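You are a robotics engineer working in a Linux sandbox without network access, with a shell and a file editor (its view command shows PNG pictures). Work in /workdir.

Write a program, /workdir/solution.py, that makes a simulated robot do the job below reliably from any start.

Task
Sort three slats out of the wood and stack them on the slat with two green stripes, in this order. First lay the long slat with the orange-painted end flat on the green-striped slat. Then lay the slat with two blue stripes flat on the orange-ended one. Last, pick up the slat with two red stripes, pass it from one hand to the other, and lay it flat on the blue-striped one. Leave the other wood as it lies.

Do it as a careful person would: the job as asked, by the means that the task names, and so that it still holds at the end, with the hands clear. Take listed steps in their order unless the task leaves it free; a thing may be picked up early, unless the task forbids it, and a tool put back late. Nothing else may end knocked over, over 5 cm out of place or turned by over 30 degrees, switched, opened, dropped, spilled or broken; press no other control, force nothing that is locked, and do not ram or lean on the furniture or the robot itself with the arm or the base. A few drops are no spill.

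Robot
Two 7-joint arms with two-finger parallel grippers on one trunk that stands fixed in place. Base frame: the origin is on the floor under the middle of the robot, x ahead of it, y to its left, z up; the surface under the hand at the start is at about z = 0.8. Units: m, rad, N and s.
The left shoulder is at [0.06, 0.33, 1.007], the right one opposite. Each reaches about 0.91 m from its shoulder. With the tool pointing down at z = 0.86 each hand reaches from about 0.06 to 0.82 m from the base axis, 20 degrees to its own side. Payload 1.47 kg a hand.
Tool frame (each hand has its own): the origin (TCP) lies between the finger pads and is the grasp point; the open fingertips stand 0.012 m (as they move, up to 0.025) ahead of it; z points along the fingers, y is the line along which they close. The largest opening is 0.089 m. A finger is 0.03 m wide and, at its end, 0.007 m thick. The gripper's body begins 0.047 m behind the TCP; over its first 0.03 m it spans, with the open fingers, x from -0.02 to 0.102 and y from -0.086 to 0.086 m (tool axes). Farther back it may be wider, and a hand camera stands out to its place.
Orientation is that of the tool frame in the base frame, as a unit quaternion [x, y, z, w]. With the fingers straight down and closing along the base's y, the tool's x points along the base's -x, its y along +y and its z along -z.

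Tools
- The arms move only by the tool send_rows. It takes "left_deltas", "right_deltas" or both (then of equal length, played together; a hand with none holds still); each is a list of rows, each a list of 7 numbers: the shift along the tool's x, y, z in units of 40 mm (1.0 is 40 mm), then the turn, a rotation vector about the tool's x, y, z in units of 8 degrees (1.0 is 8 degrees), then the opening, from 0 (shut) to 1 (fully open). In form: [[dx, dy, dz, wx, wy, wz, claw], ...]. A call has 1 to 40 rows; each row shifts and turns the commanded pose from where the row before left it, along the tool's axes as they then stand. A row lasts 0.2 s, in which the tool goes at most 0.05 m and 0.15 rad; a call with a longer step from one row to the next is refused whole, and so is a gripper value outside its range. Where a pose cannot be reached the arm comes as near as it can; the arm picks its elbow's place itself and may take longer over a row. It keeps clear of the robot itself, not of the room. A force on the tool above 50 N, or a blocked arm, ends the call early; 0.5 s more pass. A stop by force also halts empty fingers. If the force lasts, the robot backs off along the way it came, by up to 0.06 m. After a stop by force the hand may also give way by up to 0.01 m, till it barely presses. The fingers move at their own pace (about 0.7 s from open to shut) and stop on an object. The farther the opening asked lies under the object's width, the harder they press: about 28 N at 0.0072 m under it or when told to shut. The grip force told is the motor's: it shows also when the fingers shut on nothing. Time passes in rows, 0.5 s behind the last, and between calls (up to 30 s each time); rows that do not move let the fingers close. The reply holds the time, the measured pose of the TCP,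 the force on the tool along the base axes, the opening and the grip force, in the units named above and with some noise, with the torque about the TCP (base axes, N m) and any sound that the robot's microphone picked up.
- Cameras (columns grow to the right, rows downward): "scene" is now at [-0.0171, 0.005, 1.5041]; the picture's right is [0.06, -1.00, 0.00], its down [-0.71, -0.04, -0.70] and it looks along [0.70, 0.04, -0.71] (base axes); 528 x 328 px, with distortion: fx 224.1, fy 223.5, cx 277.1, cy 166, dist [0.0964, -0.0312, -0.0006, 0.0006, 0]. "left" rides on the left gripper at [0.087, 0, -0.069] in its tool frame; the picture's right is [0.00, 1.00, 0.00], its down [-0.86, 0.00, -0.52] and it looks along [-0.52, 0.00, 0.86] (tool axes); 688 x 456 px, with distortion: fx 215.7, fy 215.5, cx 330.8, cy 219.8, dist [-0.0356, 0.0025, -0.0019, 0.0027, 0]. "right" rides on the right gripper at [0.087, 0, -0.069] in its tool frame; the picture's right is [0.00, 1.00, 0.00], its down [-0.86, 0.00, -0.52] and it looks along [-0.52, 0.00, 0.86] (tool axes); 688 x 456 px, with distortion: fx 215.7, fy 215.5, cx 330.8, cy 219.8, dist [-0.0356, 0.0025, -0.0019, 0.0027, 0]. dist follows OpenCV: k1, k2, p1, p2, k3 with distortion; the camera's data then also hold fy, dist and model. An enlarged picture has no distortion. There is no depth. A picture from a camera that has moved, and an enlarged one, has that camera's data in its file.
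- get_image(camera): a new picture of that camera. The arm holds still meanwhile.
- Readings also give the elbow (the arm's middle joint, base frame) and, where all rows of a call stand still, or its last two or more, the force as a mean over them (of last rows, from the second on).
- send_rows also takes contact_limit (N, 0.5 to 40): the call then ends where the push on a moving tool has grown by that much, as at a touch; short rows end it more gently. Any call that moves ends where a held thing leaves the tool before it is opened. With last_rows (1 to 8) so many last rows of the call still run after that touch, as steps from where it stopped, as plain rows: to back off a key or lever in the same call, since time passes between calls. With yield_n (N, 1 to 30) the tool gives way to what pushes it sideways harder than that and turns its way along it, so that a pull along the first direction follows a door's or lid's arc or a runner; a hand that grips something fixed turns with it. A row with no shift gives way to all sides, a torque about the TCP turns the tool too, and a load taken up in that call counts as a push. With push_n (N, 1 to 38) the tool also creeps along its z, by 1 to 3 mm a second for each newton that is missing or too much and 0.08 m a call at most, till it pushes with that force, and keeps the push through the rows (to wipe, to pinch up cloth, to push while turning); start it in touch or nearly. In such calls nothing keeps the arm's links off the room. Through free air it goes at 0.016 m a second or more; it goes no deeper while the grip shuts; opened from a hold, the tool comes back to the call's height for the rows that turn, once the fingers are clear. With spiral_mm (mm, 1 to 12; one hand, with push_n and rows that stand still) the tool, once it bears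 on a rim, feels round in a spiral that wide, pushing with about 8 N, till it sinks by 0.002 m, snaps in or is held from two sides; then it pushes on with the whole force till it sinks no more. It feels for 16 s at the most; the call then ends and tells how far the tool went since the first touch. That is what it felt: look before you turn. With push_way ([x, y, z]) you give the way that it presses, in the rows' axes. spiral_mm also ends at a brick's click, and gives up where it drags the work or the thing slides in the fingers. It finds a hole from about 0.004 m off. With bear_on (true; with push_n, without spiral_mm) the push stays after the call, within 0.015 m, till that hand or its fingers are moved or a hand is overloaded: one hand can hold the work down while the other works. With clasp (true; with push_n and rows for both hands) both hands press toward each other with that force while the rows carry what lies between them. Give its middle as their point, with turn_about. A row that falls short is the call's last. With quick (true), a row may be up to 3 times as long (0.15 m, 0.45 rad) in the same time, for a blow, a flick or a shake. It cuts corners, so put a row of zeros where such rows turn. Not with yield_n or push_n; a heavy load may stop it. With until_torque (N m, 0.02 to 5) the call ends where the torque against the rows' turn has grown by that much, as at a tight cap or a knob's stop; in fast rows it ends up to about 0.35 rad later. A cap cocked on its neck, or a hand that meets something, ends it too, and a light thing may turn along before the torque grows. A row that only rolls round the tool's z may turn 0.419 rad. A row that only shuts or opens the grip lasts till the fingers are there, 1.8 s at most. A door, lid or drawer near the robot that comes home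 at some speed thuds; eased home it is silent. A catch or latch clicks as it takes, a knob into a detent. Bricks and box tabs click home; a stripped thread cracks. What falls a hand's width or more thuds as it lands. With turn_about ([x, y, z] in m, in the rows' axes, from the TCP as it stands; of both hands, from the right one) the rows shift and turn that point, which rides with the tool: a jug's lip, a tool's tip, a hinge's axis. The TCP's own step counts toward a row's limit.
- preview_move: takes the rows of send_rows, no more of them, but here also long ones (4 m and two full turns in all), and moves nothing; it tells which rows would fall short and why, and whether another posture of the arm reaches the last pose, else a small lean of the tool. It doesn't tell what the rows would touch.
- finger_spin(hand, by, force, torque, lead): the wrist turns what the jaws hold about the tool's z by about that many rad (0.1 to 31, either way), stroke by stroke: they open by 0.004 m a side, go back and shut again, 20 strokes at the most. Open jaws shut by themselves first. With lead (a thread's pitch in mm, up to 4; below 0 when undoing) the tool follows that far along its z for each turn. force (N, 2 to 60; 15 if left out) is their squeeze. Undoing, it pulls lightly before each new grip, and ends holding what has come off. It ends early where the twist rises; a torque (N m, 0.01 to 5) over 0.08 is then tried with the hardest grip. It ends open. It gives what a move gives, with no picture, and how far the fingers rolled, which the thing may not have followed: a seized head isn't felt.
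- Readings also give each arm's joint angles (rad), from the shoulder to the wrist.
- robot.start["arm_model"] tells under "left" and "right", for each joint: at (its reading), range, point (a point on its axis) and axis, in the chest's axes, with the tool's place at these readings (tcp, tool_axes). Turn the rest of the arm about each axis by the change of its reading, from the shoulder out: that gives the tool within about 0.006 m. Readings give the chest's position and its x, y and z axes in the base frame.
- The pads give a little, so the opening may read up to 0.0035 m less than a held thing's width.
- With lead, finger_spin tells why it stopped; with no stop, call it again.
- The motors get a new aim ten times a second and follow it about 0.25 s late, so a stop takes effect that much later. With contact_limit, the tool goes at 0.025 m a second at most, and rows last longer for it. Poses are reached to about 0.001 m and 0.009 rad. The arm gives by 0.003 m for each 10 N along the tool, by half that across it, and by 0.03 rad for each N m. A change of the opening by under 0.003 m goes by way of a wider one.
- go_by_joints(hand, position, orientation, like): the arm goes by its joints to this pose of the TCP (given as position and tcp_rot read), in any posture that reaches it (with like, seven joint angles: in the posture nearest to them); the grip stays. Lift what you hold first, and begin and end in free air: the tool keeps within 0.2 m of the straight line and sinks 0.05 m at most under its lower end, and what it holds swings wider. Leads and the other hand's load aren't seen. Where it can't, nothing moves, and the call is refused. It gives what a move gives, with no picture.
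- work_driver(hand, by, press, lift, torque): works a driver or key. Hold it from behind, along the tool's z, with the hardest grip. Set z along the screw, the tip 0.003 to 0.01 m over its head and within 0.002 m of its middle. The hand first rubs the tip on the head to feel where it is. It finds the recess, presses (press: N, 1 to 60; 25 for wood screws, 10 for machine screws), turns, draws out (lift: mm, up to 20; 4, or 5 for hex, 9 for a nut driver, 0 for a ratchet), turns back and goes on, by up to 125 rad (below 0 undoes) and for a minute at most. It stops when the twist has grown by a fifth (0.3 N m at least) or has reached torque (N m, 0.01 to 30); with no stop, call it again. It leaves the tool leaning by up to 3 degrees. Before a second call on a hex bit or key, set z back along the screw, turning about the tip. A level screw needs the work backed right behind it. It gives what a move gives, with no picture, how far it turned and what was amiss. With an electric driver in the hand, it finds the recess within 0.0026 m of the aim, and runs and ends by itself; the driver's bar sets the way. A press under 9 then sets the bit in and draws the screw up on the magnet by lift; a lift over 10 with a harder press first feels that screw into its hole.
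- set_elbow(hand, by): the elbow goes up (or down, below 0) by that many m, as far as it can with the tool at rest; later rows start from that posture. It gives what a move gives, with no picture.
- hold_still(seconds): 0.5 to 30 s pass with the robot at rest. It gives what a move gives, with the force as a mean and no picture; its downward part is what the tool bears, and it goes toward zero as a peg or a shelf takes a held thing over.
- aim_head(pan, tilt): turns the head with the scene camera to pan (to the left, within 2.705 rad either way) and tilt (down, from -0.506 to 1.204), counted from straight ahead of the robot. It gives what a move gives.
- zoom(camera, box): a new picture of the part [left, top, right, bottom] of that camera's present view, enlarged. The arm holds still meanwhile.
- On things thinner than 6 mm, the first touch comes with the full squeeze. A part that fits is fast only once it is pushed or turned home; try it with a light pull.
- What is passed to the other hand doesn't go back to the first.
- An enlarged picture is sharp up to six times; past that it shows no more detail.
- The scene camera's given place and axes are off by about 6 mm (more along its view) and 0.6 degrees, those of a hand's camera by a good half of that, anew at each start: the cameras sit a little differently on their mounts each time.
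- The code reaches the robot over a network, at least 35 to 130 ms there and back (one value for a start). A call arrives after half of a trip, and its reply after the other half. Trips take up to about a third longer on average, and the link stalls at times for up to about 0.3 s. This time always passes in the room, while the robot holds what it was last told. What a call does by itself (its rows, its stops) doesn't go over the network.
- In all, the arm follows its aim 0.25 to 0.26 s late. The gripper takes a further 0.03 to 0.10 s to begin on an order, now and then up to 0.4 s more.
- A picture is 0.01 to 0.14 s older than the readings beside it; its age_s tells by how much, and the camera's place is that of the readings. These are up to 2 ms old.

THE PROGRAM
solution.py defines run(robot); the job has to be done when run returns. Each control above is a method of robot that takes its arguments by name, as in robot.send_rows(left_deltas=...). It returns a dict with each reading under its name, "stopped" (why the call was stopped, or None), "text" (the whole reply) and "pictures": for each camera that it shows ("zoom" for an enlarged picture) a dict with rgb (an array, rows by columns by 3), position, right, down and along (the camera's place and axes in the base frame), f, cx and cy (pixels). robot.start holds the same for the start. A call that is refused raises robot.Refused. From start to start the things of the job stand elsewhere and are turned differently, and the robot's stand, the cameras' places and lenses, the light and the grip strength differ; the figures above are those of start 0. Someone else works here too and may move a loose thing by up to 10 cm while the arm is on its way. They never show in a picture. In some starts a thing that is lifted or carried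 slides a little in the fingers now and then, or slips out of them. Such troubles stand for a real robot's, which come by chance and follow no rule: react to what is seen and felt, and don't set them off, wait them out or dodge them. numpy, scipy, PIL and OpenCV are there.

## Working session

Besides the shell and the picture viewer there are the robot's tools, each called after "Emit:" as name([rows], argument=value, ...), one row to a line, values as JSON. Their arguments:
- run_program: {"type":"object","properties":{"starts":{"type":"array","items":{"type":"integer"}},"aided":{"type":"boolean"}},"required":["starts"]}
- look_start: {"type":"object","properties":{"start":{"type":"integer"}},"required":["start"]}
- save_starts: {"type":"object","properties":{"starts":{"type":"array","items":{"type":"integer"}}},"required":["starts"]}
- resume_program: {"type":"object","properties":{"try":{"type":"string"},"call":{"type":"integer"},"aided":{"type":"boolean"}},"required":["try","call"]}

Start 0 reads:
time_s: 0.0
left_position: [0.3006, 0.6504, 1.04]
left_tcp_rot: [0.0, 1.0, 0.0, 0.0]
left_ft_force: [-0.2, 0.3, -0.4]
left_moment: [0.02, -0.04, 0.01]
left_opening: 0.0891
left_grip_force: 0.1
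left_joint angles: [-0.407, -0.298, -0.452, 2.105, -0.134, 1.311, 2.334]
left_elbow: [0.013, 0.3347, 1.3003]
right_position: [0.374, -0.1162, 1.0807]
right_tcp_rot: [0.0, 1.0, 0.0, 0.0]
right_ft_force: [-0.8, -0.7, 0.5]
right_moment: [0.01, 0.0, 0.0]
right_opening: 0.089
right_grip_force: 0.0
right_joint angles: [1.072, -0.365, -0.386, 2.049, -0.136, 1.435, -2.414]
right_elbow: [0.0484, -0.3909, 1.2997]
chest position: [-0.0001, 0.0001, 1.0071]
chest axes: [[1.0, -0.0002, 0.0], [0.0002, 1.0, 0.0], [0.0, 0.0, 1.0]]
head pan, tilt: [0.058, 0.794]
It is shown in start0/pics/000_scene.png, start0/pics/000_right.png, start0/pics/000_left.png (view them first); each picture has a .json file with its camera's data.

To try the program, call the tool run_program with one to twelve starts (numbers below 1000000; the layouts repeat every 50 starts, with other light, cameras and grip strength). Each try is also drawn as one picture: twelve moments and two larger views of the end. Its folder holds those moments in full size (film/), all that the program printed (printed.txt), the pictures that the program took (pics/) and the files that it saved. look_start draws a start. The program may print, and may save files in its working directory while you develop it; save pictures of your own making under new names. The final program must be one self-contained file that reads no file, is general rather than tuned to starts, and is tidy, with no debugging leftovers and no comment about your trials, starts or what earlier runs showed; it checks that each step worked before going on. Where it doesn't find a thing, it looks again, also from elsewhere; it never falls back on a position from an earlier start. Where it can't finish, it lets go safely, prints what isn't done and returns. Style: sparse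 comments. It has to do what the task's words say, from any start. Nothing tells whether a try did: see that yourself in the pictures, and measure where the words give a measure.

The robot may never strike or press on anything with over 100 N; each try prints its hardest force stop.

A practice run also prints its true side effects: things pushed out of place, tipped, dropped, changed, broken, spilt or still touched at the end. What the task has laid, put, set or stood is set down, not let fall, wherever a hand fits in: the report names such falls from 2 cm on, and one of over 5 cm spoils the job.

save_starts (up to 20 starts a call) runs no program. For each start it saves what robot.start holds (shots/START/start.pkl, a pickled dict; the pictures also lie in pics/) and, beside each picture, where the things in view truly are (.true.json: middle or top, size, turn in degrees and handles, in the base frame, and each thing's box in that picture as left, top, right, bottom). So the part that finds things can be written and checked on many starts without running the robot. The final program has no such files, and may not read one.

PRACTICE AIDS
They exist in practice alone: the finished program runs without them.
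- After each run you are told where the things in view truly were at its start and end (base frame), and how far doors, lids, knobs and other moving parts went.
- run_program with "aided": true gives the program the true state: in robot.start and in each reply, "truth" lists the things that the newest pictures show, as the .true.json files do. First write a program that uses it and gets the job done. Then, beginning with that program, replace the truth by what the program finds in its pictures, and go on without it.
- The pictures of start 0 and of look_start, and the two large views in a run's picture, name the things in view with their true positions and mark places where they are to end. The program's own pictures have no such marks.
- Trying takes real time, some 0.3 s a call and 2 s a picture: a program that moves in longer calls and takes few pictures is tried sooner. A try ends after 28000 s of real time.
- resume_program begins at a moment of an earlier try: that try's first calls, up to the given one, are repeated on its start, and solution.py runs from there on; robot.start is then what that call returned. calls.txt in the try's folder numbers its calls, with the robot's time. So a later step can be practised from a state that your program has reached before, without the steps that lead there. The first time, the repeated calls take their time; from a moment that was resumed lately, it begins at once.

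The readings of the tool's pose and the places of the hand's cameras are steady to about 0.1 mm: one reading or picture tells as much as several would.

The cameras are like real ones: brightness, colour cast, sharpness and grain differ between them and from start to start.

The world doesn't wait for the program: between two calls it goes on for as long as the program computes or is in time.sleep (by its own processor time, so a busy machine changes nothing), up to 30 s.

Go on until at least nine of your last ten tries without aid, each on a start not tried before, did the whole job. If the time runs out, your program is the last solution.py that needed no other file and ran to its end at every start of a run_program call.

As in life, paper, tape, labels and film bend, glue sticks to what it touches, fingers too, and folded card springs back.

```bash
cd /workdir; ls -laR . | head -50; cat start0/pics/*.json; nproc; python3 -c "import cv2,scipy,numpy,sys;print(cv2.__version__,scipy.__version__,numpy.__version__,sys.version)"
```

```text
.:
total 16
drwxr-xr-x  4 agent agent 4096 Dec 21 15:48 .
drwxr-xr-x 22 root  root  4096 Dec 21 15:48 ..
drwxr-xr-x  2 agent agent 4096 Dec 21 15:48 pics
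drwxr-xr-x  3 agent agent 4096 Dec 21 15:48 start0

./pics:
total 8
drwxr-xr-x 2 agent agent 4096 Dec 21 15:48 .
drwxr-xr-x 4 agent agent 4096 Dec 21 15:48 ..

./start0:
total 12
drwxr-xr-x 3 agent agent 4096 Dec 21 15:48 .
drwxr-xr-x 4 agent agent 4096 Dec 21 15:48 ..
drwxr-xr-x 2 agent agent 4096 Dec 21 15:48 pics

./start0/pics:
total 1076
drwxr-xr-x 2 agent agent   4096 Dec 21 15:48 .
drwxr-xr-x 3 agent agent   4096 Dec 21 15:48 ..
-rw-r--r-- 1 agent agent    276 Jan  1  1970 000_left.json
-rw-r--r-- 1 agent agent 420315 Jan  1  1970 000_left.png
-rw-r--r-- 1 agent agent    277 Jan  1  1970 000_right.json
-rw-r--r-- 1 agent agent 399103 Jan  1  1970 000_right.png
-rw-r--r-- 1 agent agent    276 Jan  1  1970 000_scene.json
-rw-r--r-- 1 agent agent 256428 Jan  1  1970 000_scene.png
{"position": [0.2139, 0.6498, 1.1085], "right": [-0.0005, 1.0, -0.0013], "down": [0.8555, 0.0011, 0.5177], "along": [0.5177, -0.0008, -0.8555], "f": 215.7, "cx": 330.8, "cy": 219.8, "fy": 215.5, "dist": [-0.0356, 0.0025, -0.0019, 0.0027, 0], "model": "radial", "age_s": 0.046}{"position": [0.2875, -0.1159, 1.1493], "right": [-0.0005, 1.0, -0.0009], "down": [0.8555, 0.0009, 0.5179], "along": [0.5179, -0.0005, -0.8555], "f": 215.7, "cx": 330.8, "cy": 219.8, "fy": 215.5, "dist": [-0.0356, 0.0025, -0.0019, 0.0027, 0], "model": "radial", "age_s": 0.044}{"position": [-0.0171, 0.005, 1.5041], "right": [0.058, -0.9983, 0.0], "down": [-0.7123, -0.0414, -0.7007], "along": [0.6995, 0.0406, -0.7135], "f": 224.1, "cx": 277.1, "cy": 166.0, "fy": 223.5, "dist": [0.0964, -0.0312, -0.0006, 0.0006, 0], "model": "radial", "age_s": 0.023}2
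4.12.0 1.16.1 2.3.5 3.13.15 (main, Aug  5 2026, 12:25:43) [GCC 15.3.0]
```

View /workdir/start0/pics/000_scene.png

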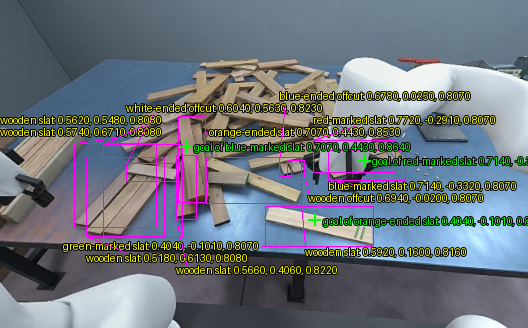

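View /workdir/start0/pics/000_right.png

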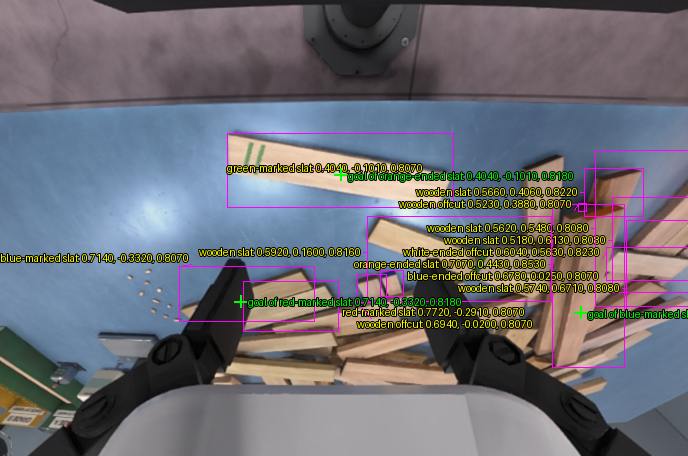

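View /workdir/start0/pics/000_left.png

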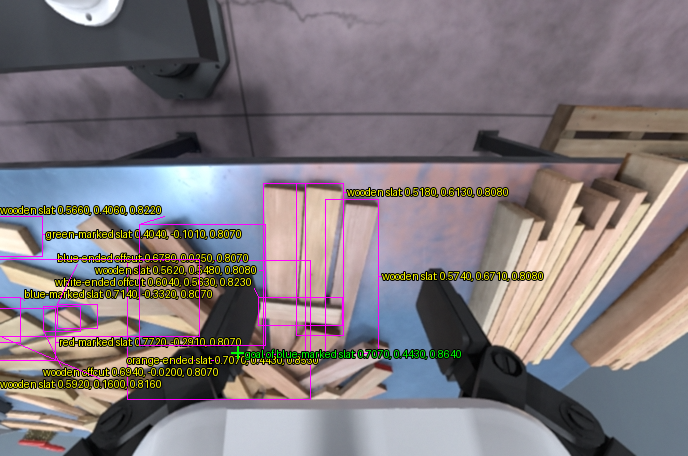

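Emit:
save_starts(starts=[0,1,2,3,4,5,6,7,8,9,10,11,12,13,14,15,16,17,18,19])

```text
shots/0: start.pkl, pics/000_scene.true.json, pics/000_right.true.json, pics/000_left.true.json
shots/1: start.pkl, pics/000_scene.true.json, pics/000_right.true.json, pics/000_left.true.json
shots/2: start.pkl, pics/000_scene.true.json, pics/000_right.true.json, pics/000_left.true.json
shots/3: start.pkl, pics/000_scene.true.json, pics/000_right.true.json, pics/000_left.true.json
shots/4: start.pkl, pics/000_scene.true.json, pics/000_right.true.json, pics/000_left.true.json
shots/5: start.pkl, pics/000_scene.true.json, pics/000_right.true.json, pics/000_left.true.json
shots/6: start.pkl, pics/000_scene.true.json, pics/000_right.true.json, pics/000_left.true.json
shots/7: start.pkl, pics/000_scene.true.json, pics/000_right.true.json, pics/000_left.true.json
shots/8: start.pkl, pics/000_scene.true.json, pics/000_right.true.json, pics/000_left.true.json
shots/9: start.pkl, pics/000_scene.true.json, pics/000_right.true.json, pics/000_left.true.json
shots/10: start.pkl, pics/000_scene.true.json, pics/000_right.true.json, pics/000_left.true.json
shots/11: start.pkl, pics/000_scene.true.json, pics/000_right.true.json, pics/000_left.true.json
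shots/12: start.pkl, pics/000_scene.true.json, pics/000_right.true.json, pics/000_left.true.json
shots/13: start.pkl, pics/000_scene.true.json, pics/000_right.true.json, pics/000_left.true.json
shots/14: start.pkl, pics/000_scene.true.json, pics/000_right.true.json, pics/000_left.true.json
shots/15: start.pkl, pics/000_scene.true.json, pics/000_right.true.json, pics/000_left.true.json
shots/16: start.pkl, pics/000_scene.true.json, pics/000_right.true.json, pics/000_left.true.json
shots/17: start.pkl, pics/000_scene.true.json, pics/000_right.true.json, pics/000_left.true.json
shots/18: start.pkl, pics/000_scene.true.json, pics/000_right.true.json, pics/000_left.true.json
shots/19: start.pkl, pics/000_scene.true.json, pics/000_right.true.json, pics/000_left.true.json
```

```bash
cd /workdir; ls shots/0 shots/0/pics; cat shots/0/pics/000_scene.true.json; python3 -c "
import pickle,pprint
d=pickle.load(open('shots/0/start.pkl','rb'))
for k,v in d.items():
    if k=='pictures':
        for c,p in v.items(): print(c,{a:(b.shape if a=='rgb' else b) for a,b in p.items()})
    else: print(k,repr(v))
"
```

```text
shots/0:
pics
start.pkl

shots/0/pics:
000_left.json
000_left.png
000_left.true.json
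000_right.json
000_right.png
000_right.true.json
000_scene.json
000_scene.png
000_scene.true.json
{"time_s": 0.0, "things": [{"name": "orange-ended slat", "centre": [0.707, 0.443, 0.853], "size": [0.553, 0.055, 0.015], "yaw": 25.0, "tilt": 2, "foot_top_z": [0.845, 0.862], "box": [178, 116, 205, 202]}, {"name": "green-marked slat", "centre": [0.404, -0.101, 0.807], "size": [0.36, 0.06, 0.015], "yaw": 79.0, "tilt": 0, "foot_top_z": [0.8, 0.815], "box": [265, 206, 373, 246]}, {"name": "blue-marked slat", "centre": [0.714, -0.332, 0.807], "size": [0.35, 0.057, 0.015], "yaw": -67.0, "tilt": 0, "foot_top_z": [0.8, 0.815], "box": [328, 150, 405, 180]}, {"name": "red-marked slat", "centre": [0.772, -0.291, 0.807], "size": [0.378, 0.073, 0.015], "yaw": -67.0, "tilt": 0, "foot_top_z": [0.8, 0.815], "box": [313, 140, 395, 172]}, {"name": "wooden slat", "centre": [0.518, 0.613, 0.808], "size": [0.375, 0.053, 0.017], "yaw": -7.0, "tilt": 0, "foot_top_z": [0.8, 0.817], "box": [86, 157, 164, 236]}, {"name": "wooden slat", "centre": [0.574, 0.671, 0.808], "size": [0.434, 0.051, 0.017], "yaw": -6.0, "tilt": 0, "foot_top_z": [0.8, 0.817], "box": [74, 143, 156, 227]}, {"name": "wooden slat", "centre": [0.562, 0.548, 0.808], "size": [0.464, 0.06, 0.017], "yaw": -7.0, "tilt": 0, "foot_top_z": [0.8, 0.817], "box": [103, 144, 182, 237]}, {"name": "white-ended offcut", "centre": [0.604, 0.563, 0.823], "size": [0.206, 0.052, 0.012], "yaw": -98.0, "tilt": 0, "foot_top_z": [0.817, 0.829], "box": [126, 163, 181, 181]}, {"name": "wooden offcut", "centre": [0.523, 0.388, 0.807], "size": [0.125, 0.041, 0.015], "yaw": 16.0, "tilt": 0, "foot_top_z": [0.8, 0.815]}, {"name": "wooden slat", "centre": [0.566, 0.406, 0.822], "size": [0.344, 0.06, 0.015], "yaw": 17.0, "tilt": 0, "foot_top_z": [0.815, 0.83], "box":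 [176, 155, 196, 219]}, {"name": "wooden offcut", "centre": [0.694, -0.02, 0.807], "size": [0.1, 0.047, 0.015], "yaw": 23.0, "tilt": 0, "foot_top_z": [0.8, 0.815], "box": [287, 160, 304, 175]}, {"name": "blue-ended offcut", "centre": [0.678, 0.025, 0.807], "size": [0.096, 0.033, 0.015], "yaw": 22.0, "tilt": 0, "foot_top_z": [0.8, 0.815], "box": [279, 163, 291, 176]}, {"name": "wooden slat", "centre": [0.592, 0.16, 0.816], "size": [0.428, 0.055, 0.015], "yaw": -112.0, "tilt": 3, "foot_top_z": [0.8, 0.832], "box": [206, 157, 301, 203]}]}stopped None
text 'time_s: 0.0\nleft_position: [0.3006, 0.6504, 1.04]\nleft_tcp_rot: [0.0, 1.0, 0.0, 0.0]\nleft_ft_force: [-0.2, 0.3, -0.4]\nleft_moment: [0.02, -0.04, 0.01]\nleft_opening: 0.0891\nleft_grip_force: 0.1\nleft_joint angles: [-0.407, -0.298, -0.452, 2.105, -0.134, 1.311, 2.334]\nleft_elbow: [0.013, 0.3347, 1.3003]\nright_position: [0.374, -0.1162, 1.0807]\nright_tcp_rot: [0.0, 1.0, 0.0, 0.0]\nright_ft_force: [-0.8, -0.7, 0.5]\nright_moment: [0.01, 0.0, 0.0]\nright_opening: 0.089\nright_grip_force: 0.0\nright_joint angles: [1.072, -0.365, -0.386, 2.049, -0.136, 1.435, -2.414]\nright_elbow: [0.0484, -0.3909, 1.2997]\nchest position: [-0.0001, 0.0001, 1.0071]\nchest axes: [[1.0, -0.0002, 0.0], [0.0002, 1.0, 0.0], [0.0, 0.0, 1.0]]\nhead pan, tilt: [0.058, 0.794]'
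time_s 0.0
left_position [0.3006, 0.6504, 1.04]
left_tcp_rot [0.0, 1.0, 0.0, 0.0]
left_ft_force [-0.2, 0.3, -0.4]
left_moment [0.02, -0.04, 0.01]
left_opening 0.0891
left_grip_force 0.1
left_joint angles [-0.407, -0.298, -0.452, 2.105, -0.134, 1.311, 2.334]
left_elbow [0.013, 0.3347, 1.3003]
right_position [0.374, -0.1162, 1.0807]
right_tcp_rot [0.0, 1.0, 0.0, 0.0]
right_ft_force [-0.8, -0.7, 0.5]
right_moment [0.01, 0.0, 0.0]
right_opening 0.089
right_grip_force 0.0
right_joint angles [1.072, -0.365, -0.386, 2.049, -0.136, 1.435, -2.414]
right_elbow [0.0484, -0.3909, 1.2997]
chest position [-0.0001, 0.0001, 1.0071]
chest axes [[1.0, -0.0002, 0.0], [0.0002, 1.0, 0.0], [0.0, 0.0, 1.0]]
head pan, tilt [0.058, 0.794]
scene {'position': array([-0.0171,  0.005 ,  1.5041]), 'right': array([ 0.058 , -0.9983,  0.    ]), 'down': array([-0.7123, -0.0414, -0.7007]), 'along': array([ 0.6995,  0.0406, -0.7135]), 'f': 224.1, 'cx': 277.1, 'cy': 166.0, 'fy': 223.5, 'dist': array([ 0.0964, -0.0312, -0.0006,  0.0006,  0.    ]), 'model': 'radial', 'age_s': 0.023, 'rgb': (328, 528, 3)}
right {'position': array([ 0.2875, -0.1159,  1.1493]), 'right': array([-5.e-04,  1.e+00, -9.e-04]), 'down': array([0.8555, 0.0009, 0.5179]), 'along': array([ 5.179e-01, -5.000e-04, -8.555e-01]), 'f': 215.7, 'cx': 330.8, 'cy': 219.8, 'fy': 215.5, 'dist': array([-0.0356,  0.0025, -0.0019,  0.0027,  0.    ]), 'model': 'radial', 'age_s': 0.044, 'rgb': (456, 688, 3)}
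left {'position': array([0.2139, 0.6498, 1.1085]), 'right': array([-5.0e-04,  1.0e+00, -1.3e-03]), 'down': array([0.8555, 0.0011, 0.5177]), 'along': array([ 5.177e-01, -8.000e-04, -8.555e-01]), 'f': 215.7, 'cx': 330.8, 'cy': 219.8, 'fy': 215.5, 'dist': array([-0.0356,  0.0025, -0.0019,  0.0027,  0.    ]), 'model': 'radial', 'age_s': 0.046, 'rgb': (456, 688, 3)}
arm_model {'left': {'at': [-0.40753, -0.29915, -0.45291, 2.10434, -0.13369, 1.31004, 2.33368], 'range': [[-3.05433, 3.05433], [-2.02458, 2.05949], [-3.05433, 3.05433], [-0.05236, 3.15905], [-3.05433, 3.05433], [-1.65806, 3.10669], [-3.05433, 3.05433]], 'point': [[0.06, 0.33, 0.0], [0.06, 0.33, 0.0], [-0.0193, 0.2958, 0.28], [0.013, 0.3347, 0.2939], [0.2479, 0.5954, 0.2798], [0.2479, 0.5954, 0.2798], [0.3004, 0.6504, 0.1828]], 'axis': [[0.0, 0.0, -1.0], [-0.3963, 0.9181, 0.0], [0.2706, 0.1168, -0.9556], [-0.7402, 0.6599, -0.1289], [-0.6676, -0.6984, 0.2579], [-0.7229, 0.6909, -0.0001], [0.0, 0.0002, 1.0]], 'slides': [False, False, False, False, False, False, False], 'tcp': [0.3004, 0.6503, 0.033], 'tool_axes': [[-1.0, -0.0001, 0.0], [-0.0001, 1.0, -0.0002], [0.0, -0.0002, -1.0]]}, 'right': {'at': [1.07181, -0.36442, -0.38572, 2.04832, -0.13579, 1.43414, -2.41379], 'range': [[-3.05433, 3.05433], [-2.02458, 2.05949], [-3.05433, 3.05433], [-0.05236, 3.15905], [-3.05433, 3.05433], [-1.65806, 3.10669], [-3.05433, 3.05433]], 'point': [[0.06, -0.33, 0.0], [0.06, -0.33, 0.0], [0.01, -0.4217, 0.2738], [0.0491, -0.3913, 0.2911], [0.3173, -0.1665, 0.3206], [0.3173, -0.1665, 0.3206], [0.374, -0.1159, 0.2236]], 'axis': [[0.0, 0.0, 1.0], [-0.878, 0.4786, 0.0], [-0.1706, -0.313, 0.9343], [-0.6452, 0.7521, 0.1341], [0.7398, 0.6589, -0.1361], [-0.6651, 0.7467, 0.0], [0.0001, 0.0001, -1.0]], 'slides': [False, False, False, False, False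, False, False], 'tcp': [0.374, -0.1159, 0.0738], 'tool_axes': [[-1.0, 0.0002, -0.0001], [0.0002, 1.0, 0.0001], [0.0001, 0.0001, -1.0]]}}
```

Emit:
save_starts(starts=[20,21,22,23,24,25,26,27,28,29])

```text
shots/20: start.pkl, pics/000_scene.true.json, pics/000_right.true.json, pics/000_left.true.json
shots/21: start.pkl, pics/000_scene.true.json, pics/000_right.true.json, pics/000_left.true.json
shots/22: start.pkl, pics/000_scene.true.json, pics/000_right.true.json, pics/000_left.true.json
shots/23: start.pkl, pics/000_scene.true.json, pics/000_right.true.json, pics/000_left.true.json
shots/24: start.pkl, pics/000_scene.true.json, pics/000_right.true.json, pics/000_left.true.json
shots/25: start.pkl, pics/000_scene.true.json, pics/000_right.true.json, pics/000_left.true.json
shots/26: start.pkl, pics/000_scene.true.json, pics/000_right.true.json, pics/000_left.true.json
shots/27: start.pkl, pics/000_scene.true.json, pics/000_right.true.json, pics/000_left.true.json
shots/28: start.pkl, pics/000_scene.true.json, pics/000_right.true.json, pics/000_left.true.json
shots/29: start.pkl, pics/000_scene.true.json, pics/000_right.true.json, pics/000_left.true.json
```

```bash
cd /workdir; cat > show.py <<'E'
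import json,pickle,sys,numpy as np
for s in map(int,sys.argv[1:]):
    d=pickle.load(open(f'shots/{s}/start.pkl','rb'))
    T={}
    for c in ['scene','left','right']:
        for t in json.load(open(f'shots/{s}/pics/000_{c}.true.json'))['things']:
            T[(t['name'],tuple(t['centre']))]=t
    print('==',s,d['left_position'],d['right_position'],d['head pan, tilt'],d['chest position'],len(T))
    for k,t in T.items():
        if 'marked' in t['name'] or 'orange' in t['name']:
            print('   ',t['name'],t['centre'],t['size'],t['yaw'],t['tilt'],t['foot_top_z'])
    print('    others:',[t['name'] for t in T.values() if not('marked' in t['name'] or 'orange' in t['name'] or t['name'].startswith('wooden'))])
E
python3 show.py $(seq 0 19)
```

```text
== 0 [0.3006, 0.6504, 1.04] [0.374, -0.1162, 1.0807] [0.058, 0.794] [-0.0001, 0.0001, 1.0071] 13
    orange-ended slat [0.707, 0.443, 0.853] [0.553, 0.055, 0.015] 25.0 2 [0.845, 0.862]
    green-marked slat [0.404, -0.101, 0.807] [0.36, 0.06, 0.015] 79.0 0 [0.8, 0.815]
    blue-marked slat [0.714, -0.332, 0.807] [0.35, 0.057, 0.015] -67.0 0 [0.8, 0.815]
    red-marked slat [0.772, -0.291, 0.807] [0.378, 0.073, 0.015] -67.0 0 [0.8, 0.815]
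    others: ['white-ended offcut', 'blue-ended offcut']
== 1 [0.3211, 0.6337, 1.063] [0.4458, -0.1243, 1.0535] [0.26, 0.785] [-0.0, -0.0001, 1.0071] 16
    orange-ended slat [0.707, 0.393, 0.853] [0.553, 0.055, 0.015] 25.0 2 [0.845, 0.862]
    green-marked slat [0.417, -0.121, 0.807] [0.36, 0.06, 0.015] -91.0 0 [0.8, 0.815]
    blue-marked slat [0.714, -0.382, 0.807] [0.35, 0.057, 0.015] -67.0 0 [0.8, 0.815]
    red-marked slat [0.772, -0.341, 0.807] [0.378, 0.073, 0.015] -67.0 0 [0.8, 0.815]
    others: ['blue-ended offcut', 'white-ended offcut', 'green-ended offcut']
== 2 [0.341, 0.6153, 1.0108] [0.4249, -0.1838, 1.0654] [0.08, 0.698] [0.0, -0.0001, 1.007] 16
    orange-ended slat [0.757, 0.343, 0.853] [0.553, 0.055, 0.015] 25.0 2 [0.845, 0.862]
    green-marked slat [0.463, -0.135, 0.807] [0.36, 0.06, 0.015] 81.0 0 [0.8, 0.815]
    blue-marked slat [0.764, -0.432, 0.807] [0.35, 0.057, 0.015] -67.0 0 [0.8, 0.815]
    red-marked slat [0.822, -0.391, 0.807] [0.378, 0.073, 0.015] -67.0 0 [0.8, 0.815]
    others: ['white-ended offcut', 'blue-ended offcut']
== 3 [0.3279, 0.6276, 1.1094] [0.4423, -0.1371, 1.041] [0.054, 1.026] [0.0, 0.0, 1.0071] 13
    orange-ended slat [0.757, 0.393, 0.853] [0.553, 0.055, 0.015] 25.0 2 [0.845, 0.862]
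    green-marked slat [0.398, -0.167, 0.807] [0.36, 0.06, 0.015] 93.0 0 [0.8, 0.815]
    blue-marked slat [0.764, -0.382, 0.807] [0.35, 0.057, 0.015] -67.0 0 [0.8, 0.815]
    red-marked slat [0.822, -0.341, 0.807] [0.378, 0.073, 0.015] -67.0 0 [0.8, 0.815]
    others: ['blue-ended offcut', 'green-ended offcut', 'white-ended offcut']
== 4 [0.3187, 0.6359, 1.0464] [0.3841, -0.0758, 1.1079] [-0.012, 0.85] [0.0, -0.0, 1.0069] 16
    orange-ended slat [0.657, 0.393, 0.853] [0.553, 0.055, 0.015] 25.0 2 [0.845, 0.862]
    green-marked slat [0.331, -0.127, 0.807] [0.36, 0.06, 0.015] -72.0 0 [0.8, 0.815]
    blue-marked slat [0.664, -0.382, 0.807] [0.35, 0.057, 0.015] -67.0 0 [0.8, 0.815]
    red-marked slat [0.722, -0.341, 0.807] [0.378, 0.073, 0.015] -67.0 0 [0.8, 0.815]
    others: ['white-ended offcut', 'blue-ended offcut', 'green-ended offcut']
== 5 [0.3397, 0.6168, 1.0717] [0.418, -0.1987, 1.0785] [0.133, 1.044] [0.0, 0.0, 1.007] 16
    orange-ended slat [0.707, 0.343, 0.853] [0.553, 0.055, 0.015] 25.0 2 [0.845, 0.862]
    green-marked slat [0.368, -0.134, 0.807] [0.36, 0.06, 0.015] 105.0 0 [0.8, 0.815]
    blue-marked slat [0.714, -0.432, 0.807] [0.35, 0.057, 0.015] -67.0 0 [0.8, 0.815]
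    red-marked slat [0.772, -0.391, 0.807] [0.378, 0.073, 0.015] -67.0 0 [0.8, 0.815]
    others: ['white-ended offcut', 'blue-ended offcut']
== 6 [0.3378, 0.6184, 1.0859] [0.3786, -0.1001, 1.0921] [-0.063, 0.948] [0.0001, -0.0001, 1.007] 15
    orange-ended slat [0.707, 0.343, 0.853] [0.553, 0.055, 0.015] 25.0 2 [0.845, 0.862]
    green-marked slat [0.423, -0.116, 0.807] [0.36, 0.06, 0.015] -85.0 0 [0.8, 0.815]
    blue-marked slat [0.714, -0.432, 0.807] [0.35, 0.057, 0.015] -67.0 0 [0.8, 0.815]
    red-marked slat [0.772, -0.391, 0.807] [0.378, 0.073, 0.015] -67.0 0 [0.8, 0.815]
    others: ['white-ended offcut', 'green-ended offcut', 'blue-ended offcut']
== 7 [0.3024, 0.6487, 1.1091] [0.3866, -0.0628, 1.1041] [0.058, 0.864] [0.0001, -0.0001, 1.007] 11
    orange-ended slat [0.707, 0.443, 0.853] [0.553, 0.055, 0.015] 25.0 2 [0.845, 0.862]
    green-marked slat [0.37, -0.123, 0.807] [0.36, 0.06, 0.015] 71.0 0 [0.8, 0.815]
    blue-marked slat [0.714, -0.332, 0.807] [0.35, 0.057, 0.015] -67.0 0 [0.8, 0.815]
    red-marked slat [0.772, -0.291, 0.807] [0.378, 0.073, 0.015] -67.0 0 [0.8, 0.815]
    others: ['white-ended offcut', 'blue-ended offcut']
== 8 [0.3033, 0.6483, 1.0756] [0.3873, -0.0576, 1.054] [0.147, 0.852] [-0.0001, -0.0001, 1.0071] 12
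    orange-ended slat [0.757, 0.443, 0.853] [0.553, 0.055, 0.015] 25.0 2 [0.845, 0.862]
    green-marked slat [0.412, -0.097, 0.807] [0.36, 0.06, 0.015] 102.0 0 [0.8, 0.815]
    blue-marked slat [0.764, -0.332, 0.807] [0.35, 0.057, 0.015] -67.0 0 [0.8, 0.815]
    red-marked slat [0.822, -0.291, 0.807] [0.378, 0.073, 0.015] -67.0 0 [0.8, 0.815]
    others: ['blue-ended offcut', 'white-ended offcut', 'green-ended offcut']
== 9 [0.3379, 0.6184, 1.1013] [0.4229, -0.1878, 1.0701] [0.194, 0.951] [0.0, 0.0001, 1.0071] 16
    orange-ended slat [0.707, 0.343, 0.853] [0.553, 0.055, 0.015] 25.0 2 [0.845, 0.862]
    green-marked slat [0.388, -0.117, 0.807] [0.36, 0.06, 0.015] -80.0 0 [0.8, 0.815]
    blue-marked slat [0.714, -0.432, 0.807] [0.35, 0.057, 0.015] -67.0 0 [0.8, 0.815]
    red-marked slat [0.772, -0.391, 0.807] [0.378, 0.073, 0.015] -67.0 0 [0.8, 0.815]
    others: ['blue-ended offcut', 'white-ended offcut', 'green-ended offcut']
== 10 [0.2968, 0.653, 1.0233] [0.3866, -0.0628, 1.0515] [0.183, 1.054] [-0.0, -0.0001, 1.007] 16
    orange-ended slat [0.657, 0.443, 0.853] [0.553, 0.055, 0.015] 25.0 2 [0.845, 0.862]
    green-marked slat [0.329, -0.114, 0.807] [0.36, 0.06, 0.015] -81.0 0 [0.8, 0.815]
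    blue-marked slat [0.664, -0.332, 0.807] [0.35, 0.057, 0.015] -67.0 0 [0.8, 0.815]
    red-marked slat [0.722, -0.291, 0.807] [0.378, 0.073, 0.015] -67.0 0 [0.8, 0.815]
    others: ['white-ended offcut', 'blue-ended offcut', 'green-ended offcut']
== 11 [0.4456, 0.2605, 1.0631] [0.4317, -0.1673, 1.0718] [0.12, 1.091] [0.0001, 0.0001, 1.0069] 16
    orange-ended slat [0.657, 0.393, 0.853] [0.553, 0.055, 0.015] 25.0 2 [0.845, 0.862]
    green-marked slat [0.3, -0.153, 0.807] [0.36, 0.06, 0.015] -79.0 0 [0.8, 0.815]
    blue-marked slat [0.664, -0.382, 0.807] [0.35, 0.057, 0.015] -67.0 0 [0.8, 0.815]
    red-marked slat [0.722, -0.341, 0.807] [0.378, 0.073, 0.015] -67.0 0 [0.8, 0.815]
    others: ['green-ended offcut', 'blue-ended offcut', 'white-ended offcut']
== 12 [0.441, 0.301, 1.0111] [0.3763, -0.108, 1.0897] [0.03, 0.798] [0.0001, -0.0, 1.0071] 14
    orange-ended slat [0.757, 0.393, 0.853] [0.553, 0.055, 0.015] 25.0 2 [0.845, 0.862]
    green-marked slat [0.428, -0.093, 0.807] [0.36, 0.06, 0.015] -109.0 0 [0.8, 0.815]
    blue-marked slat [0.764, -0.382, 0.807] [0.35, 0.057, 0.015] -67.0 0 [0.8, 0.815]
    red-marked slat [0.822, -0.341, 0.807] [0.378, 0.073, 0.015] -67.0 0 [0.8, 0.815]
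    others: ['green-ended offcut', 'white-ended offcut']
== 13 [0.4374, 0.3432, 1.0192] [0.3782, -0.1017, 1.0886] [0.154, 0.848] [-0.0002, 0.0, 1.0069] 16
    orange-ended slat [0.707, 0.443, 0.853] [0.553, 0.055, 0.015] 25.0 2 [0.845, 0.862]
    green-marked slat [0.394, -0.027, 0.807] [0.36, 0.06, 0.015] 101.0 0 [0.8, 0.815]
    blue-marked slat [0.714, -0.332, 0.807] [0.35, 0.057, 0.015] -67.0 0 [0.8, 0.815]
    red-marked slat [0.772, -0.291, 0.807] [0.378, 0.073, 0.015] -67.0 0 [0.8, 0.815]
    others: ['green-ended offcut', 'white-ended offcut']
== 14 [0.3509, 0.6055, 1.0243] [0.4236, -0.1866, 1.0729] [0.091, 1.007] [-0.0, -0.0002, 1.0071] 16
    orange-ended slat [0.707, 0.343, 0.853] [0.553, 0.055, 0.015] 25.0 2 [0.845, 0.862]
    green-marked slat [0.359, -0.233, 0.807] [0.36, 0.06, 0.015] 86.0 0 [0.8, 0.815]
    blue-marked slat [0.714, -0.432, 0.807] [0.35, 0.057, 0.015] -67.0 0 [0.8, 0.815]
    red-marked slat [0.772, -0.391, 0.807] [0.378, 0.073, 0.015] -67.0 0 [0.8, 0.815]
    others: ['white-ended offcut', 'blue-ended offcut']
== 15 [0.3278, 0.6281, 1.0138] [0.3775, -0.1048, 1.0936] [0.054, 0.881] [0.0001, -0.0001, 1.007] 11
    orange-ended slat [0.757, 0.393, 0.853] [0.553, 0.055, 0.015] 25.0 2 [0.845, 0.862]
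    green-marked slat [0.423, -0.162, 0.807] [0.36, 0.06, 0.015] -108.0 0 [0.8, 0.815]
    blue-marked slat [0.764, -0.382, 0.807] [0.35, 0.057, 0.015] -67.0 0 [0.8, 0.815]
    red-marked slat [0.822, -0.341, 0.807] [0.378, 0.073, 0.015] -67.0 0 [0.8, 0.815]
    others: ['white-ended offcut']
== 16 [0.3383, 0.6181, 1.0672] [0.4256, -0.182, 1.0226] [0.047, 0.974] [0.0, -0.0, 1.0071] 16
    orange-ended slat [0.707, 0.343, 0.853] [0.553, 0.055, 0.015] 25.0 2 [0.845, 0.862]
    green-marked slat [0.431, -0.119, 0.807] [0.36, 0.06, 0.015] -93.0 0 [0.8, 0.815]
    blue-marked slat [0.714, -0.432, 0.807] [0.35, 0.057, 0.015] -67.0 0 [0.8, 0.815]
    red-marked slat [0.772, -0.391, 0.807] [0.378, 0.073, 0.015] -67.0 0 [0.8, 0.815]
    others: ['blue-ended offcut', 'white-ended offcut', 'green-ended offcut']
== 17 [0.4894, 0.3136, 1.0238] [0.3821, -0.085, 1.0744] [0.239, 0.812] [-0.0, 0.0001, 1.0069] 16
    orange-ended slat [0.757, 0.393, 0.853] [0.553, 0.055, 0.015] 25.0 2 [0.845, 0.862]
    green-marked slat [0.473, -0.138, 0.807] [0.36, 0.06, 0.015] 87.0 0 [0.8, 0.815]
    blue-marked slat [0.764, -0.382, 0.807] [0.35, 0.057, 0.015] -67.0 0 [0.8, 0.815]
    red-marked slat [0.822, -0.341, 0.807] [0.378, 0.073, 0.015] -67.0 0 [0.8, 0.815]
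    others: ['green-ended offcut', 'white-ended offcut']
== 18 [0.304, 0.6475, 1.0926] [0.3868, -0.062, 1.0553] [0.089, 0.831] [-0.0001, 0.0001, 1.007] 15
    orange-ended slat [0.707, 0.443, 0.853] [0.553, 0.055, 0.015] 25.0 2 [0.845, 0.862]
    green-marked slat [0.368, -0.136, 0.807] [0.36, 0.06, 0.015] 101.0 0 [0.8, 0.815]
    blue-marked slat [0.714, -0.332, 0.807] [0.35, 0.057, 0.015] -67.0 0 [0.8, 0.815]
    red-marked slat [0.772, -0.291, 0.807] [0.378, 0.073, 0.015] -67.0 0 [0.8, 0.815]
    others: ['blue-ended offcut', 'white-ended offcut', 'green-ended offcut']
== 19 [0.4347, 0.1587, 1.0422] [0.352, -0.1713, 1.1049] [0.031, 0.89] [0.0001, -0.0, 1.0072] 16
    orange-ended slat [0.657, 0.343, 0.853] [0.553, 0.055, 0.015] 25.0 2 [0.845, 0.862]
    green-marked slat [0.288, -0.17, 0.807] [0.36, 0.06, 0.015] 93.0 0 [0.8, 0.815]
    blue-marked slat [0.664, -0.432, 0.807] [0.35, 0.057, 0.015] -67.0 0 [0.8, 0.815]
    red-marked slat [0.722, -0.391, 0.807] [0.378, 0.073, 0.015] -67.0 0 [0.8, 0.815]
    others: ['green-ended offcut', 'blue-ended offcut', 'white-ended offcut']
```

```bash
cd /workdir; python3 show.py $(seq 20 29) | grep -v others; python3 - <<'E'
import pickle,cv2,numpy as np
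ims=[]
for s in range(12):
    d=pickle.load(open(f'shots/{s}/start.pkl','rb'))
    p=d['pictures']['scene']; print(s,p['rgb'].shape,p['f'],p['dist'],d['pictures']['left']['rgb'].shape,d['pictures']['left']['f'],d['pictures']['left']['model'])
    ims.append(cv2.resize(p['rgb'],(528,328))[:,:,::-1])
cv2.imwrite('m.png',np.vstack([np.hstack(ims[i*3:i*3+3]) for i in range(4)]))
E
```

```text
== 20 [0.3202, 0.6346, 1.0201] [0.4407, -0.1408, 1.0234] [0.106, 0.934] [0.0001, 0.0001, 1.007] 16
    orange-ended slat [0.707, 0.393, 0.853] [0.553, 0.055, 0.015] 25.0 2 [0.845, 0.862]
    green-marked slat [0.362, -0.119, 0.807] [0.36, 0.06, 0.015] 106.0 0 [0.8, 0.815]
    blue-marked slat [0.714, -0.382, 0.807] [0.35, 0.057, 0.015] -67.0 0 [0.8, 0.815]
    red-marked slat [0.772, -0.341, 0.807] [0.378, 0.073, 0.015] -67.0 0 [0.8, 0.815]
== 21 [0.3504, 0.6058, 1.0631] [0.4353, -0.1571, 1.0158] [0.159, 1.101] [-0.0001, 0.0001, 1.007] 16
    orange-ended slat [0.657, 0.343, 0.853] [0.553, 0.055, 0.015] 25.0 2 [0.845, 0.862]
    green-marked slat [0.293, -0.231, 0.807] [0.36, 0.06, 0.015] -80.0 0 [0.8, 0.815]
    blue-marked slat [0.664, -0.432, 0.807] [0.35, 0.057, 0.015] -67.0 0 [0.8, 0.815]
    red-marked slat [0.722, -0.391, 0.807] [0.378, 0.073, 0.015] -67.0 0 [0.8, 0.815]
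== 22 [0.3475, 0.6088, 1.0665] [0.444, -0.1305, 1.0159] [0.168, 0.789] [-0.0, -0.0, 1.0071] 16
    orange-ended slat [0.757, 0.343, 0.853] [0.553, 0.055, 0.015] 25.0 2 [0.845, 0.862]
    green-marked slat [0.417, -0.199, 0.807] [0.36, 0.06, 0.015] 110.0 0 [0.8, 0.815]
    blue-marked slat [0.764, -0.432, 0.807] [0.35, 0.057, 0.015] -67.0 0 [0.8, 0.815]
    red-marked slat [0.822, -0.391, 0.807] [0.378, 0.073, 0.015] -67.0 0 [0.8, 0.815]
== 23 [0.2967, 0.6535, 1.0817] [0.4953, -0.0854, 1.0731] [0.202, 0.775] [0.0, 0.0001, 1.007] 16
    orange-ended slat [0.707, 0.443, 0.853] [0.553, 0.055, 0.015] 25.0 2 [0.845, 0.862]
    green-marked slat [0.389, -0.071, 0.807] [0.36, 0.06, 0.015] 96.0 0 [0.8, 0.815]
    blue-marked slat [0.714, -0.332, 0.807] [0.35, 0.057, 0.015] -67.0 0 [0.8, 0.815]
    red-marked slat [0.772, -0.291, 0.807] [0.378, 0.073, 0.015] -67.0 0 [0.8, 0.815]
== 24 [0.3194, 0.6354, 1.0174] [0.4386, -0.1478, 1.0503] [0.056, 0.829] [-0.0001, -0.0001, 1.007] 16
    orange-ended slat [0.657, 0.393, 0.853] [0.553, 0.055, 0.015] 25.0 2 [0.845, 0.862]
    green-marked slat [0.378, -0.127, 0.807] [0.36, 0.06, 0.015] 94.0 0 [0.8, 0.815]
    blue-marked slat [0.664, -0.382, 0.807] [0.35, 0.057, 0.015] -67.0 0 [0.8, 0.815]
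    red-marked slat [0.722, -0.341, 0.807] [0.378, 0.073, 0.015] -67.0 0 [0.8, 0.815]
== 25 [0.2981, 0.6522, 1.0619] [0.4554, -0.0818, 1.0167] [0.115, 0.955] [-0.0, -0.0001, 1.0068] 16
    orange-ended slat [0.707, 0.443, 0.853] [0.553, 0.055, 0.015] 25.0 2 [0.845, 0.862]
    green-marked slat [0.354, -0.09, 0.807] [0.36, 0.06, 0.015] -86.0 0 [0.8, 0.815]
    blue-marked slat [0.714, -0.332, 0.807] [0.35, 0.057, 0.015] -67.0 0 [0.8, 0.815]
    red-marked slat [0.772, -0.291, 0.807] [0.378, 0.073, 0.015] -67.0 0 [0.8, 0.815]
== 26 [0.3428, 0.6139, 1.052] [0.4716, -0.1363, 1.0293] [-0.021, 0.831] [-0.0, -0.0, 1.0071] 16
    orange-ended slat [0.707, 0.343, 0.853] [0.553, 0.055, 0.015] 25.0 2 [0.845, 0.862]
    green-marked slat [0.375, -0.16, 0.807] [0.36, 0.06, 0.015] 86.0 0 [0.8, 0.815]
    blue-marked slat [0.714, -0.432, 0.807] [0.35, 0.057, 0.015] -67.0 0 [0.8, 0.815]
    red-marked slat [0.772, -0.391, 0.807] [0.378, 0.073, 0.015] -67.0 0 [0.8, 0.815]
== 27 [0.4129, 0.2091, 1.0954] [0.4169, -0.201, 1.0578] [-0.084, 0.963] [0.0, -0.0001, 1.0072] 16
    orange-ended slat [0.657, 0.343, 0.853] [0.553, 0.055, 0.015] 25.0 2 [0.845, 0.862]
    green-marked slat [0.327, -0.215, 0.807] [0.36, 0.06, 0.015] -95.0 0 [0.8, 0.815]
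    blue-marked slat [0.664, -0.432, 0.807] [0.35, 0.057, 0.015] -67.0 0 [0.8, 0.815]
    red-marked slat [0.722, -0.391, 0.807] [0.378, 0.073, 0.015] -67.0 0 [0.8, 0.815]
== 28 [0.346, 0.6104, 1.1073] [0.431, -0.1688, 1.0191] [-0.016, 1.068] [-0.0001, -0.0, 1.0068] 15
    orange-ended slat [0.707, 0.343, 0.853] [0.553, 0.055, 0.015] 25.0 2 [0.845, 0.862]
    green-marked slat [0.369, -0.189, 0.807] [0.36, 0.06, 0.015] 96.0 0 [0.8, 0.815]
    blue-marked slat [0.714, -0.432, 0.807] [0.35, 0.057, 0.015] -67.0 0 [0.8, 0.815]
    red-marked slat [0.772, -0.391, 0.807] [0.378, 0.073, 0.015] -67.0 0 [0.8, 0.815]
== 29 [0.3025, 0.6487, 1.0214] [0.3853, -0.0718, 1.0873] [0.15, 0.714] [0.0002, 0.0, 1.007] 11
    orange-ended slat [0.757, 0.443, 0.853] [0.553, 0.055, 0.015] 25.0 2 [0.845, 0.862]
    green-marked slat [0.436, -0.087, 0.807] [0.36, 0.06, 0.015] -92.0 0 [0.8, 0.815]
    blue-marked slat [0.764, -0.332, 0.807] [0.35, 0.057, 0.015] -67.0 0 [0.8, 0.815]
    red-marked slat [0.822, -0.291, 0.807] [0.378, 0.073, 0.015] -67.0 0 [0.8, 0.815]
0 (328, 528, 3) 224.1 [ 0.0964 -0.0312 -0.0006  0.0006  0.    ] (456, 688, 3) 215.7 radial
1 (328, 528, 3) 261.5 [ 0.0964 -0.0312 -0.0006  0.0006  0.    ] (456, 688, 3) 215.7 radial
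2 (328, 528, 3) 197.7 [ 0.0964 -0.0312 -0.0006  0.0006  0.    ] (456, 688, 3) 215.7 radial
3 (328, 528, 3) 228.1 [ 0.0964 -0.0312 -0.0006  0.0006  0.    ] (456, 688, 3) 215.7 radial
4 (328, 528, 3) 223.6 [ 0.0964 -0.0312 -0.0006  0.0006  0.    ] (456, 688, 3) 215.7 radial
5 (328, 528, 3) 229.8 [ 0.0964 -0.0312 -0.0006  0.0006  0.    ] (456, 688, 3) 215.7 radial
6 (328, 528, 3) 240.6 [ 0.0964 -0.0312 -0.0006  0.0006  0.    ] (456, 688, 3) 215.7 radial
7 (328, 528, 3) 218.5 [ 0.0964 -0.0312 -0.0006  0.0006  0.    ] (456, 688, 3) 215.7 radial
8 (328, 528, 3) 239.3 [ 0.0964 -0.0312 -0.0006  0.0006  0.    ] (456, 688, 3) 215.7 radial
9 (328, 528, 3) 218.4 [ 0.0964 -0.0312 -0.0006  0.0006  0.    ] (456, 688, 3) 215.7 radial
10 (328, 528, 3) 259.9 [ 0.0964 -0.0312 -0.0006  0.0006  0.    ] (456, 688, 3) 215.7 radial
11 (328, 528, 3) 251.1 [ 0.0964 -0.0312 -0.0006  0.0006  0.    ] (456, 688, 3) 215.7 radial
```

View /workdir/m.png

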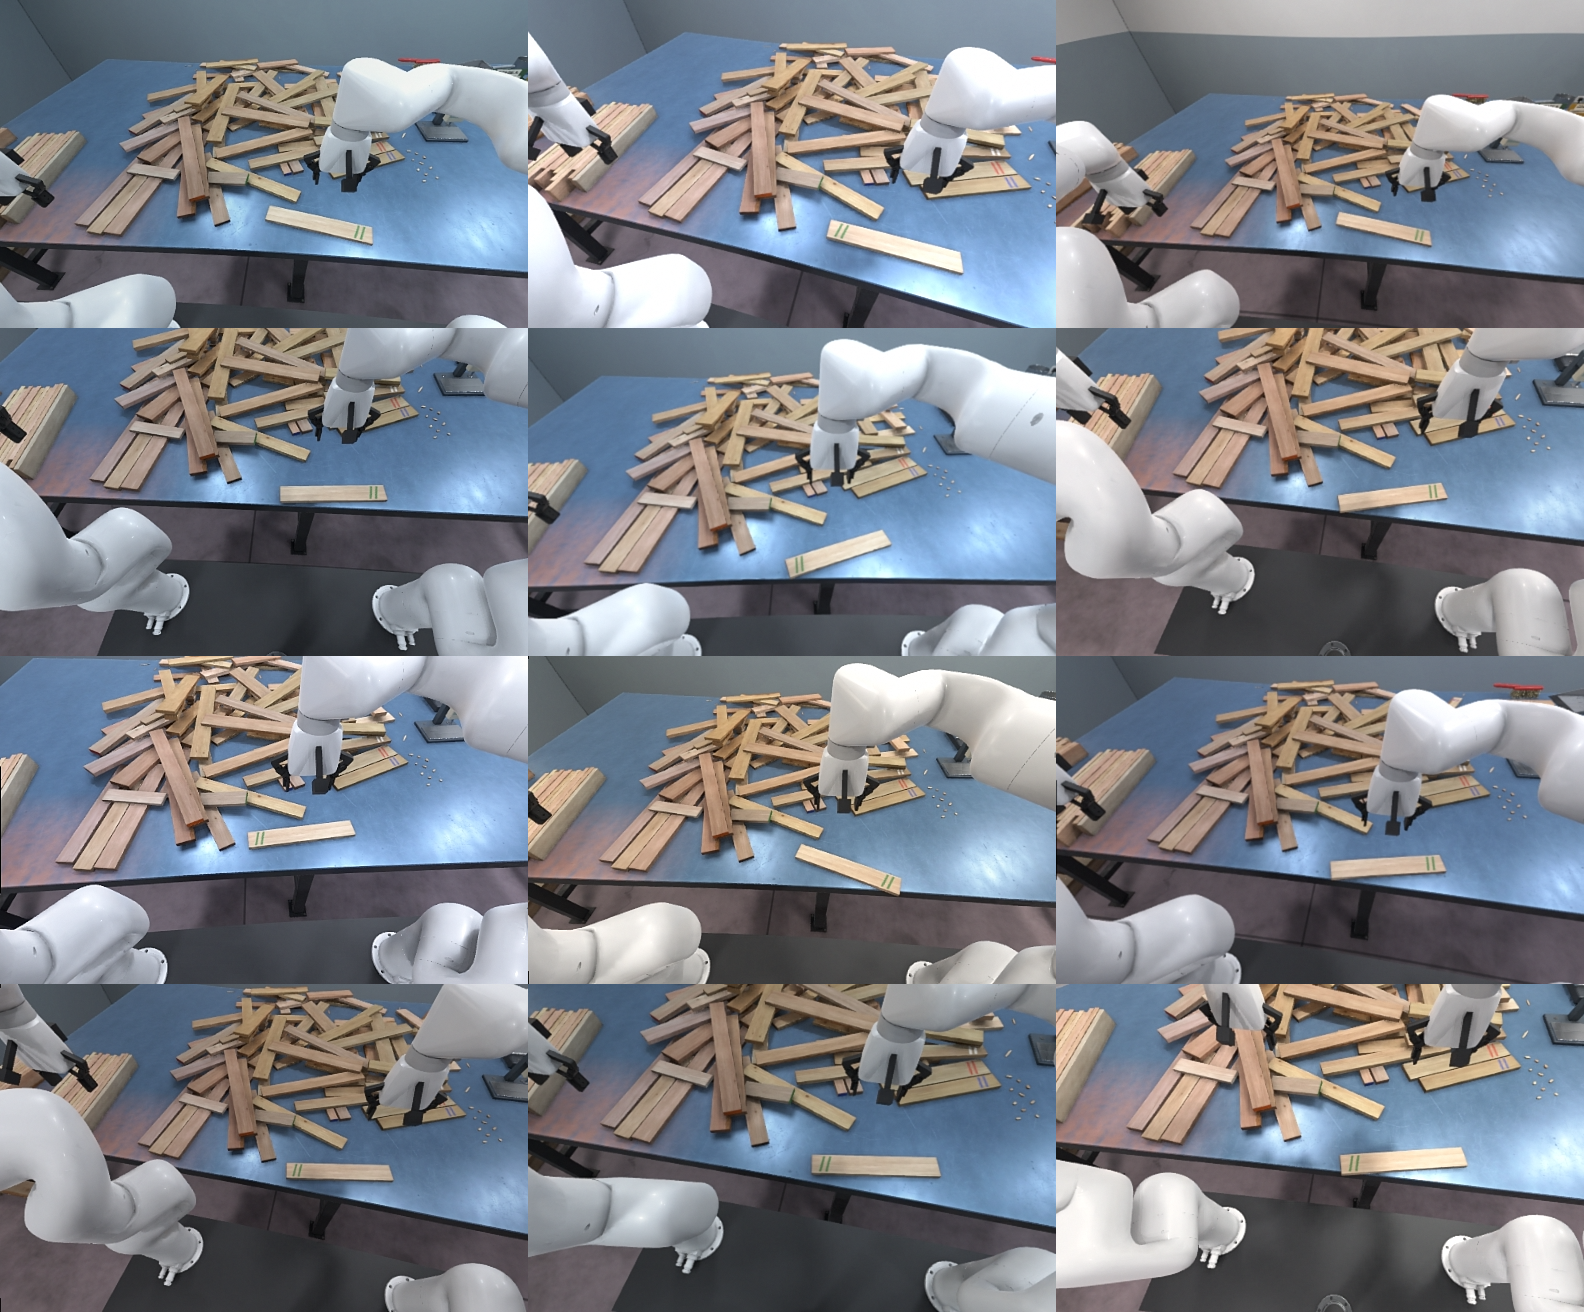

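```bash
cd /workdir; cat > base.py <<'E'
import numpy as np, pickle
from scipy.spatial.transform import Rotation as Rot
def down(yaw):
    return (Rot.from_euler('z',yaw)*Rot.from_quat([0,1,0,0])).as_matrix()
class B:
    def __init__(s,robot):
        s.r=robot; s.last=robot.start; s.g={'left':1.0,'right':1.0}; s.n=0
    def pose(s,h):
        return np.array(s.last[h+'_position']),Rot.from_quat(s.last[h+'_tcp_rot']).as_matrix()
    def rows(s,h,p,R,step=0.045,rs=0.13):
        p0,R0=s.pose(h); p=np.array(p,float)
        w=Rot.from_matrix(R0.T@R).as_rotvec()
        n=max(1,int(np.ceil(max(np.linalg.norm(p-p0)/step,np.linalg.norm(w)/rs))))
        out=[]
        for i in range(n):
            Ri=R0@Rot.from_rotvec(w*i/n).as_matrix()
            out.append(list(Ri.T@(p-p0)/n/0.04)+list(w/n/np.radians(8))+[s.g[h]])
        return out
    def move(s,h,p,R,**k):
        s.last=s.r.send_rows(**{h+'_deltas':s.rows(h,p,R)},**k)
        print(h,np.round(p,3),'->',s.last[h+'_position'],s.last['stopped'],s.last[h+'_joint angles'],list(s.last.get('pictures',{})))
        return s.last
    def save(s,name,rep):
        pickle.dump(rep,open(name+'.pkl','wb'))
E
cat base.py > solution.py; cat >> solution.py <<'E'
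def run(robot):
    b=B(robot)
    print(robot.start['truth'])
    r=b.move('right',[0.35,-0.62,1.12],down(0)); print(r['text']); print(r.keys())
    r=robot.aim_head(pan=0.0,tilt=0.8); print(r['text']); print(r.keys())
    r=robot.get_image(camera='scene'); print(r['text']); print(r.keys())
    for box in ([130,80,260,240],[270,100,440,210],[240,170,400,270]):
        r=robot.zoom(camera='scene',box=box); print(r['text']); print({k:(v.shape if k=='rgb' else v) for k,v in r['pictures']['zoom'].items()})
    b.move('right',[0.68,-0.33,1.0],down(np.radians(23)))
    r=robot.get_image(camera='right')
    r=robot.zoom(camera='right',box=[150,80,520,330]);print({k:(v.shape if k=='rgb' else v) for k,v in r['pictures']['zoom'].items()})
    b.move('right',[0.70,-0.33,0.92],down(np.radians(-67)))
    r=robot.get_image(camera='right')
    b.move('left',[0.5,0.35,1.02],down(np.radians(25)))
    r=robot.get_image(camera='left')
    b.move('left',[0.7,0.44,1.02],down(np.radians(25)))
    r=robot.get_image(camera='left')
    b.move('left',[0.7,0.44,1.02],down(np.radians(-65)))
    r=robot.get_image(camera='left')
E
```

```text
(no output)
```

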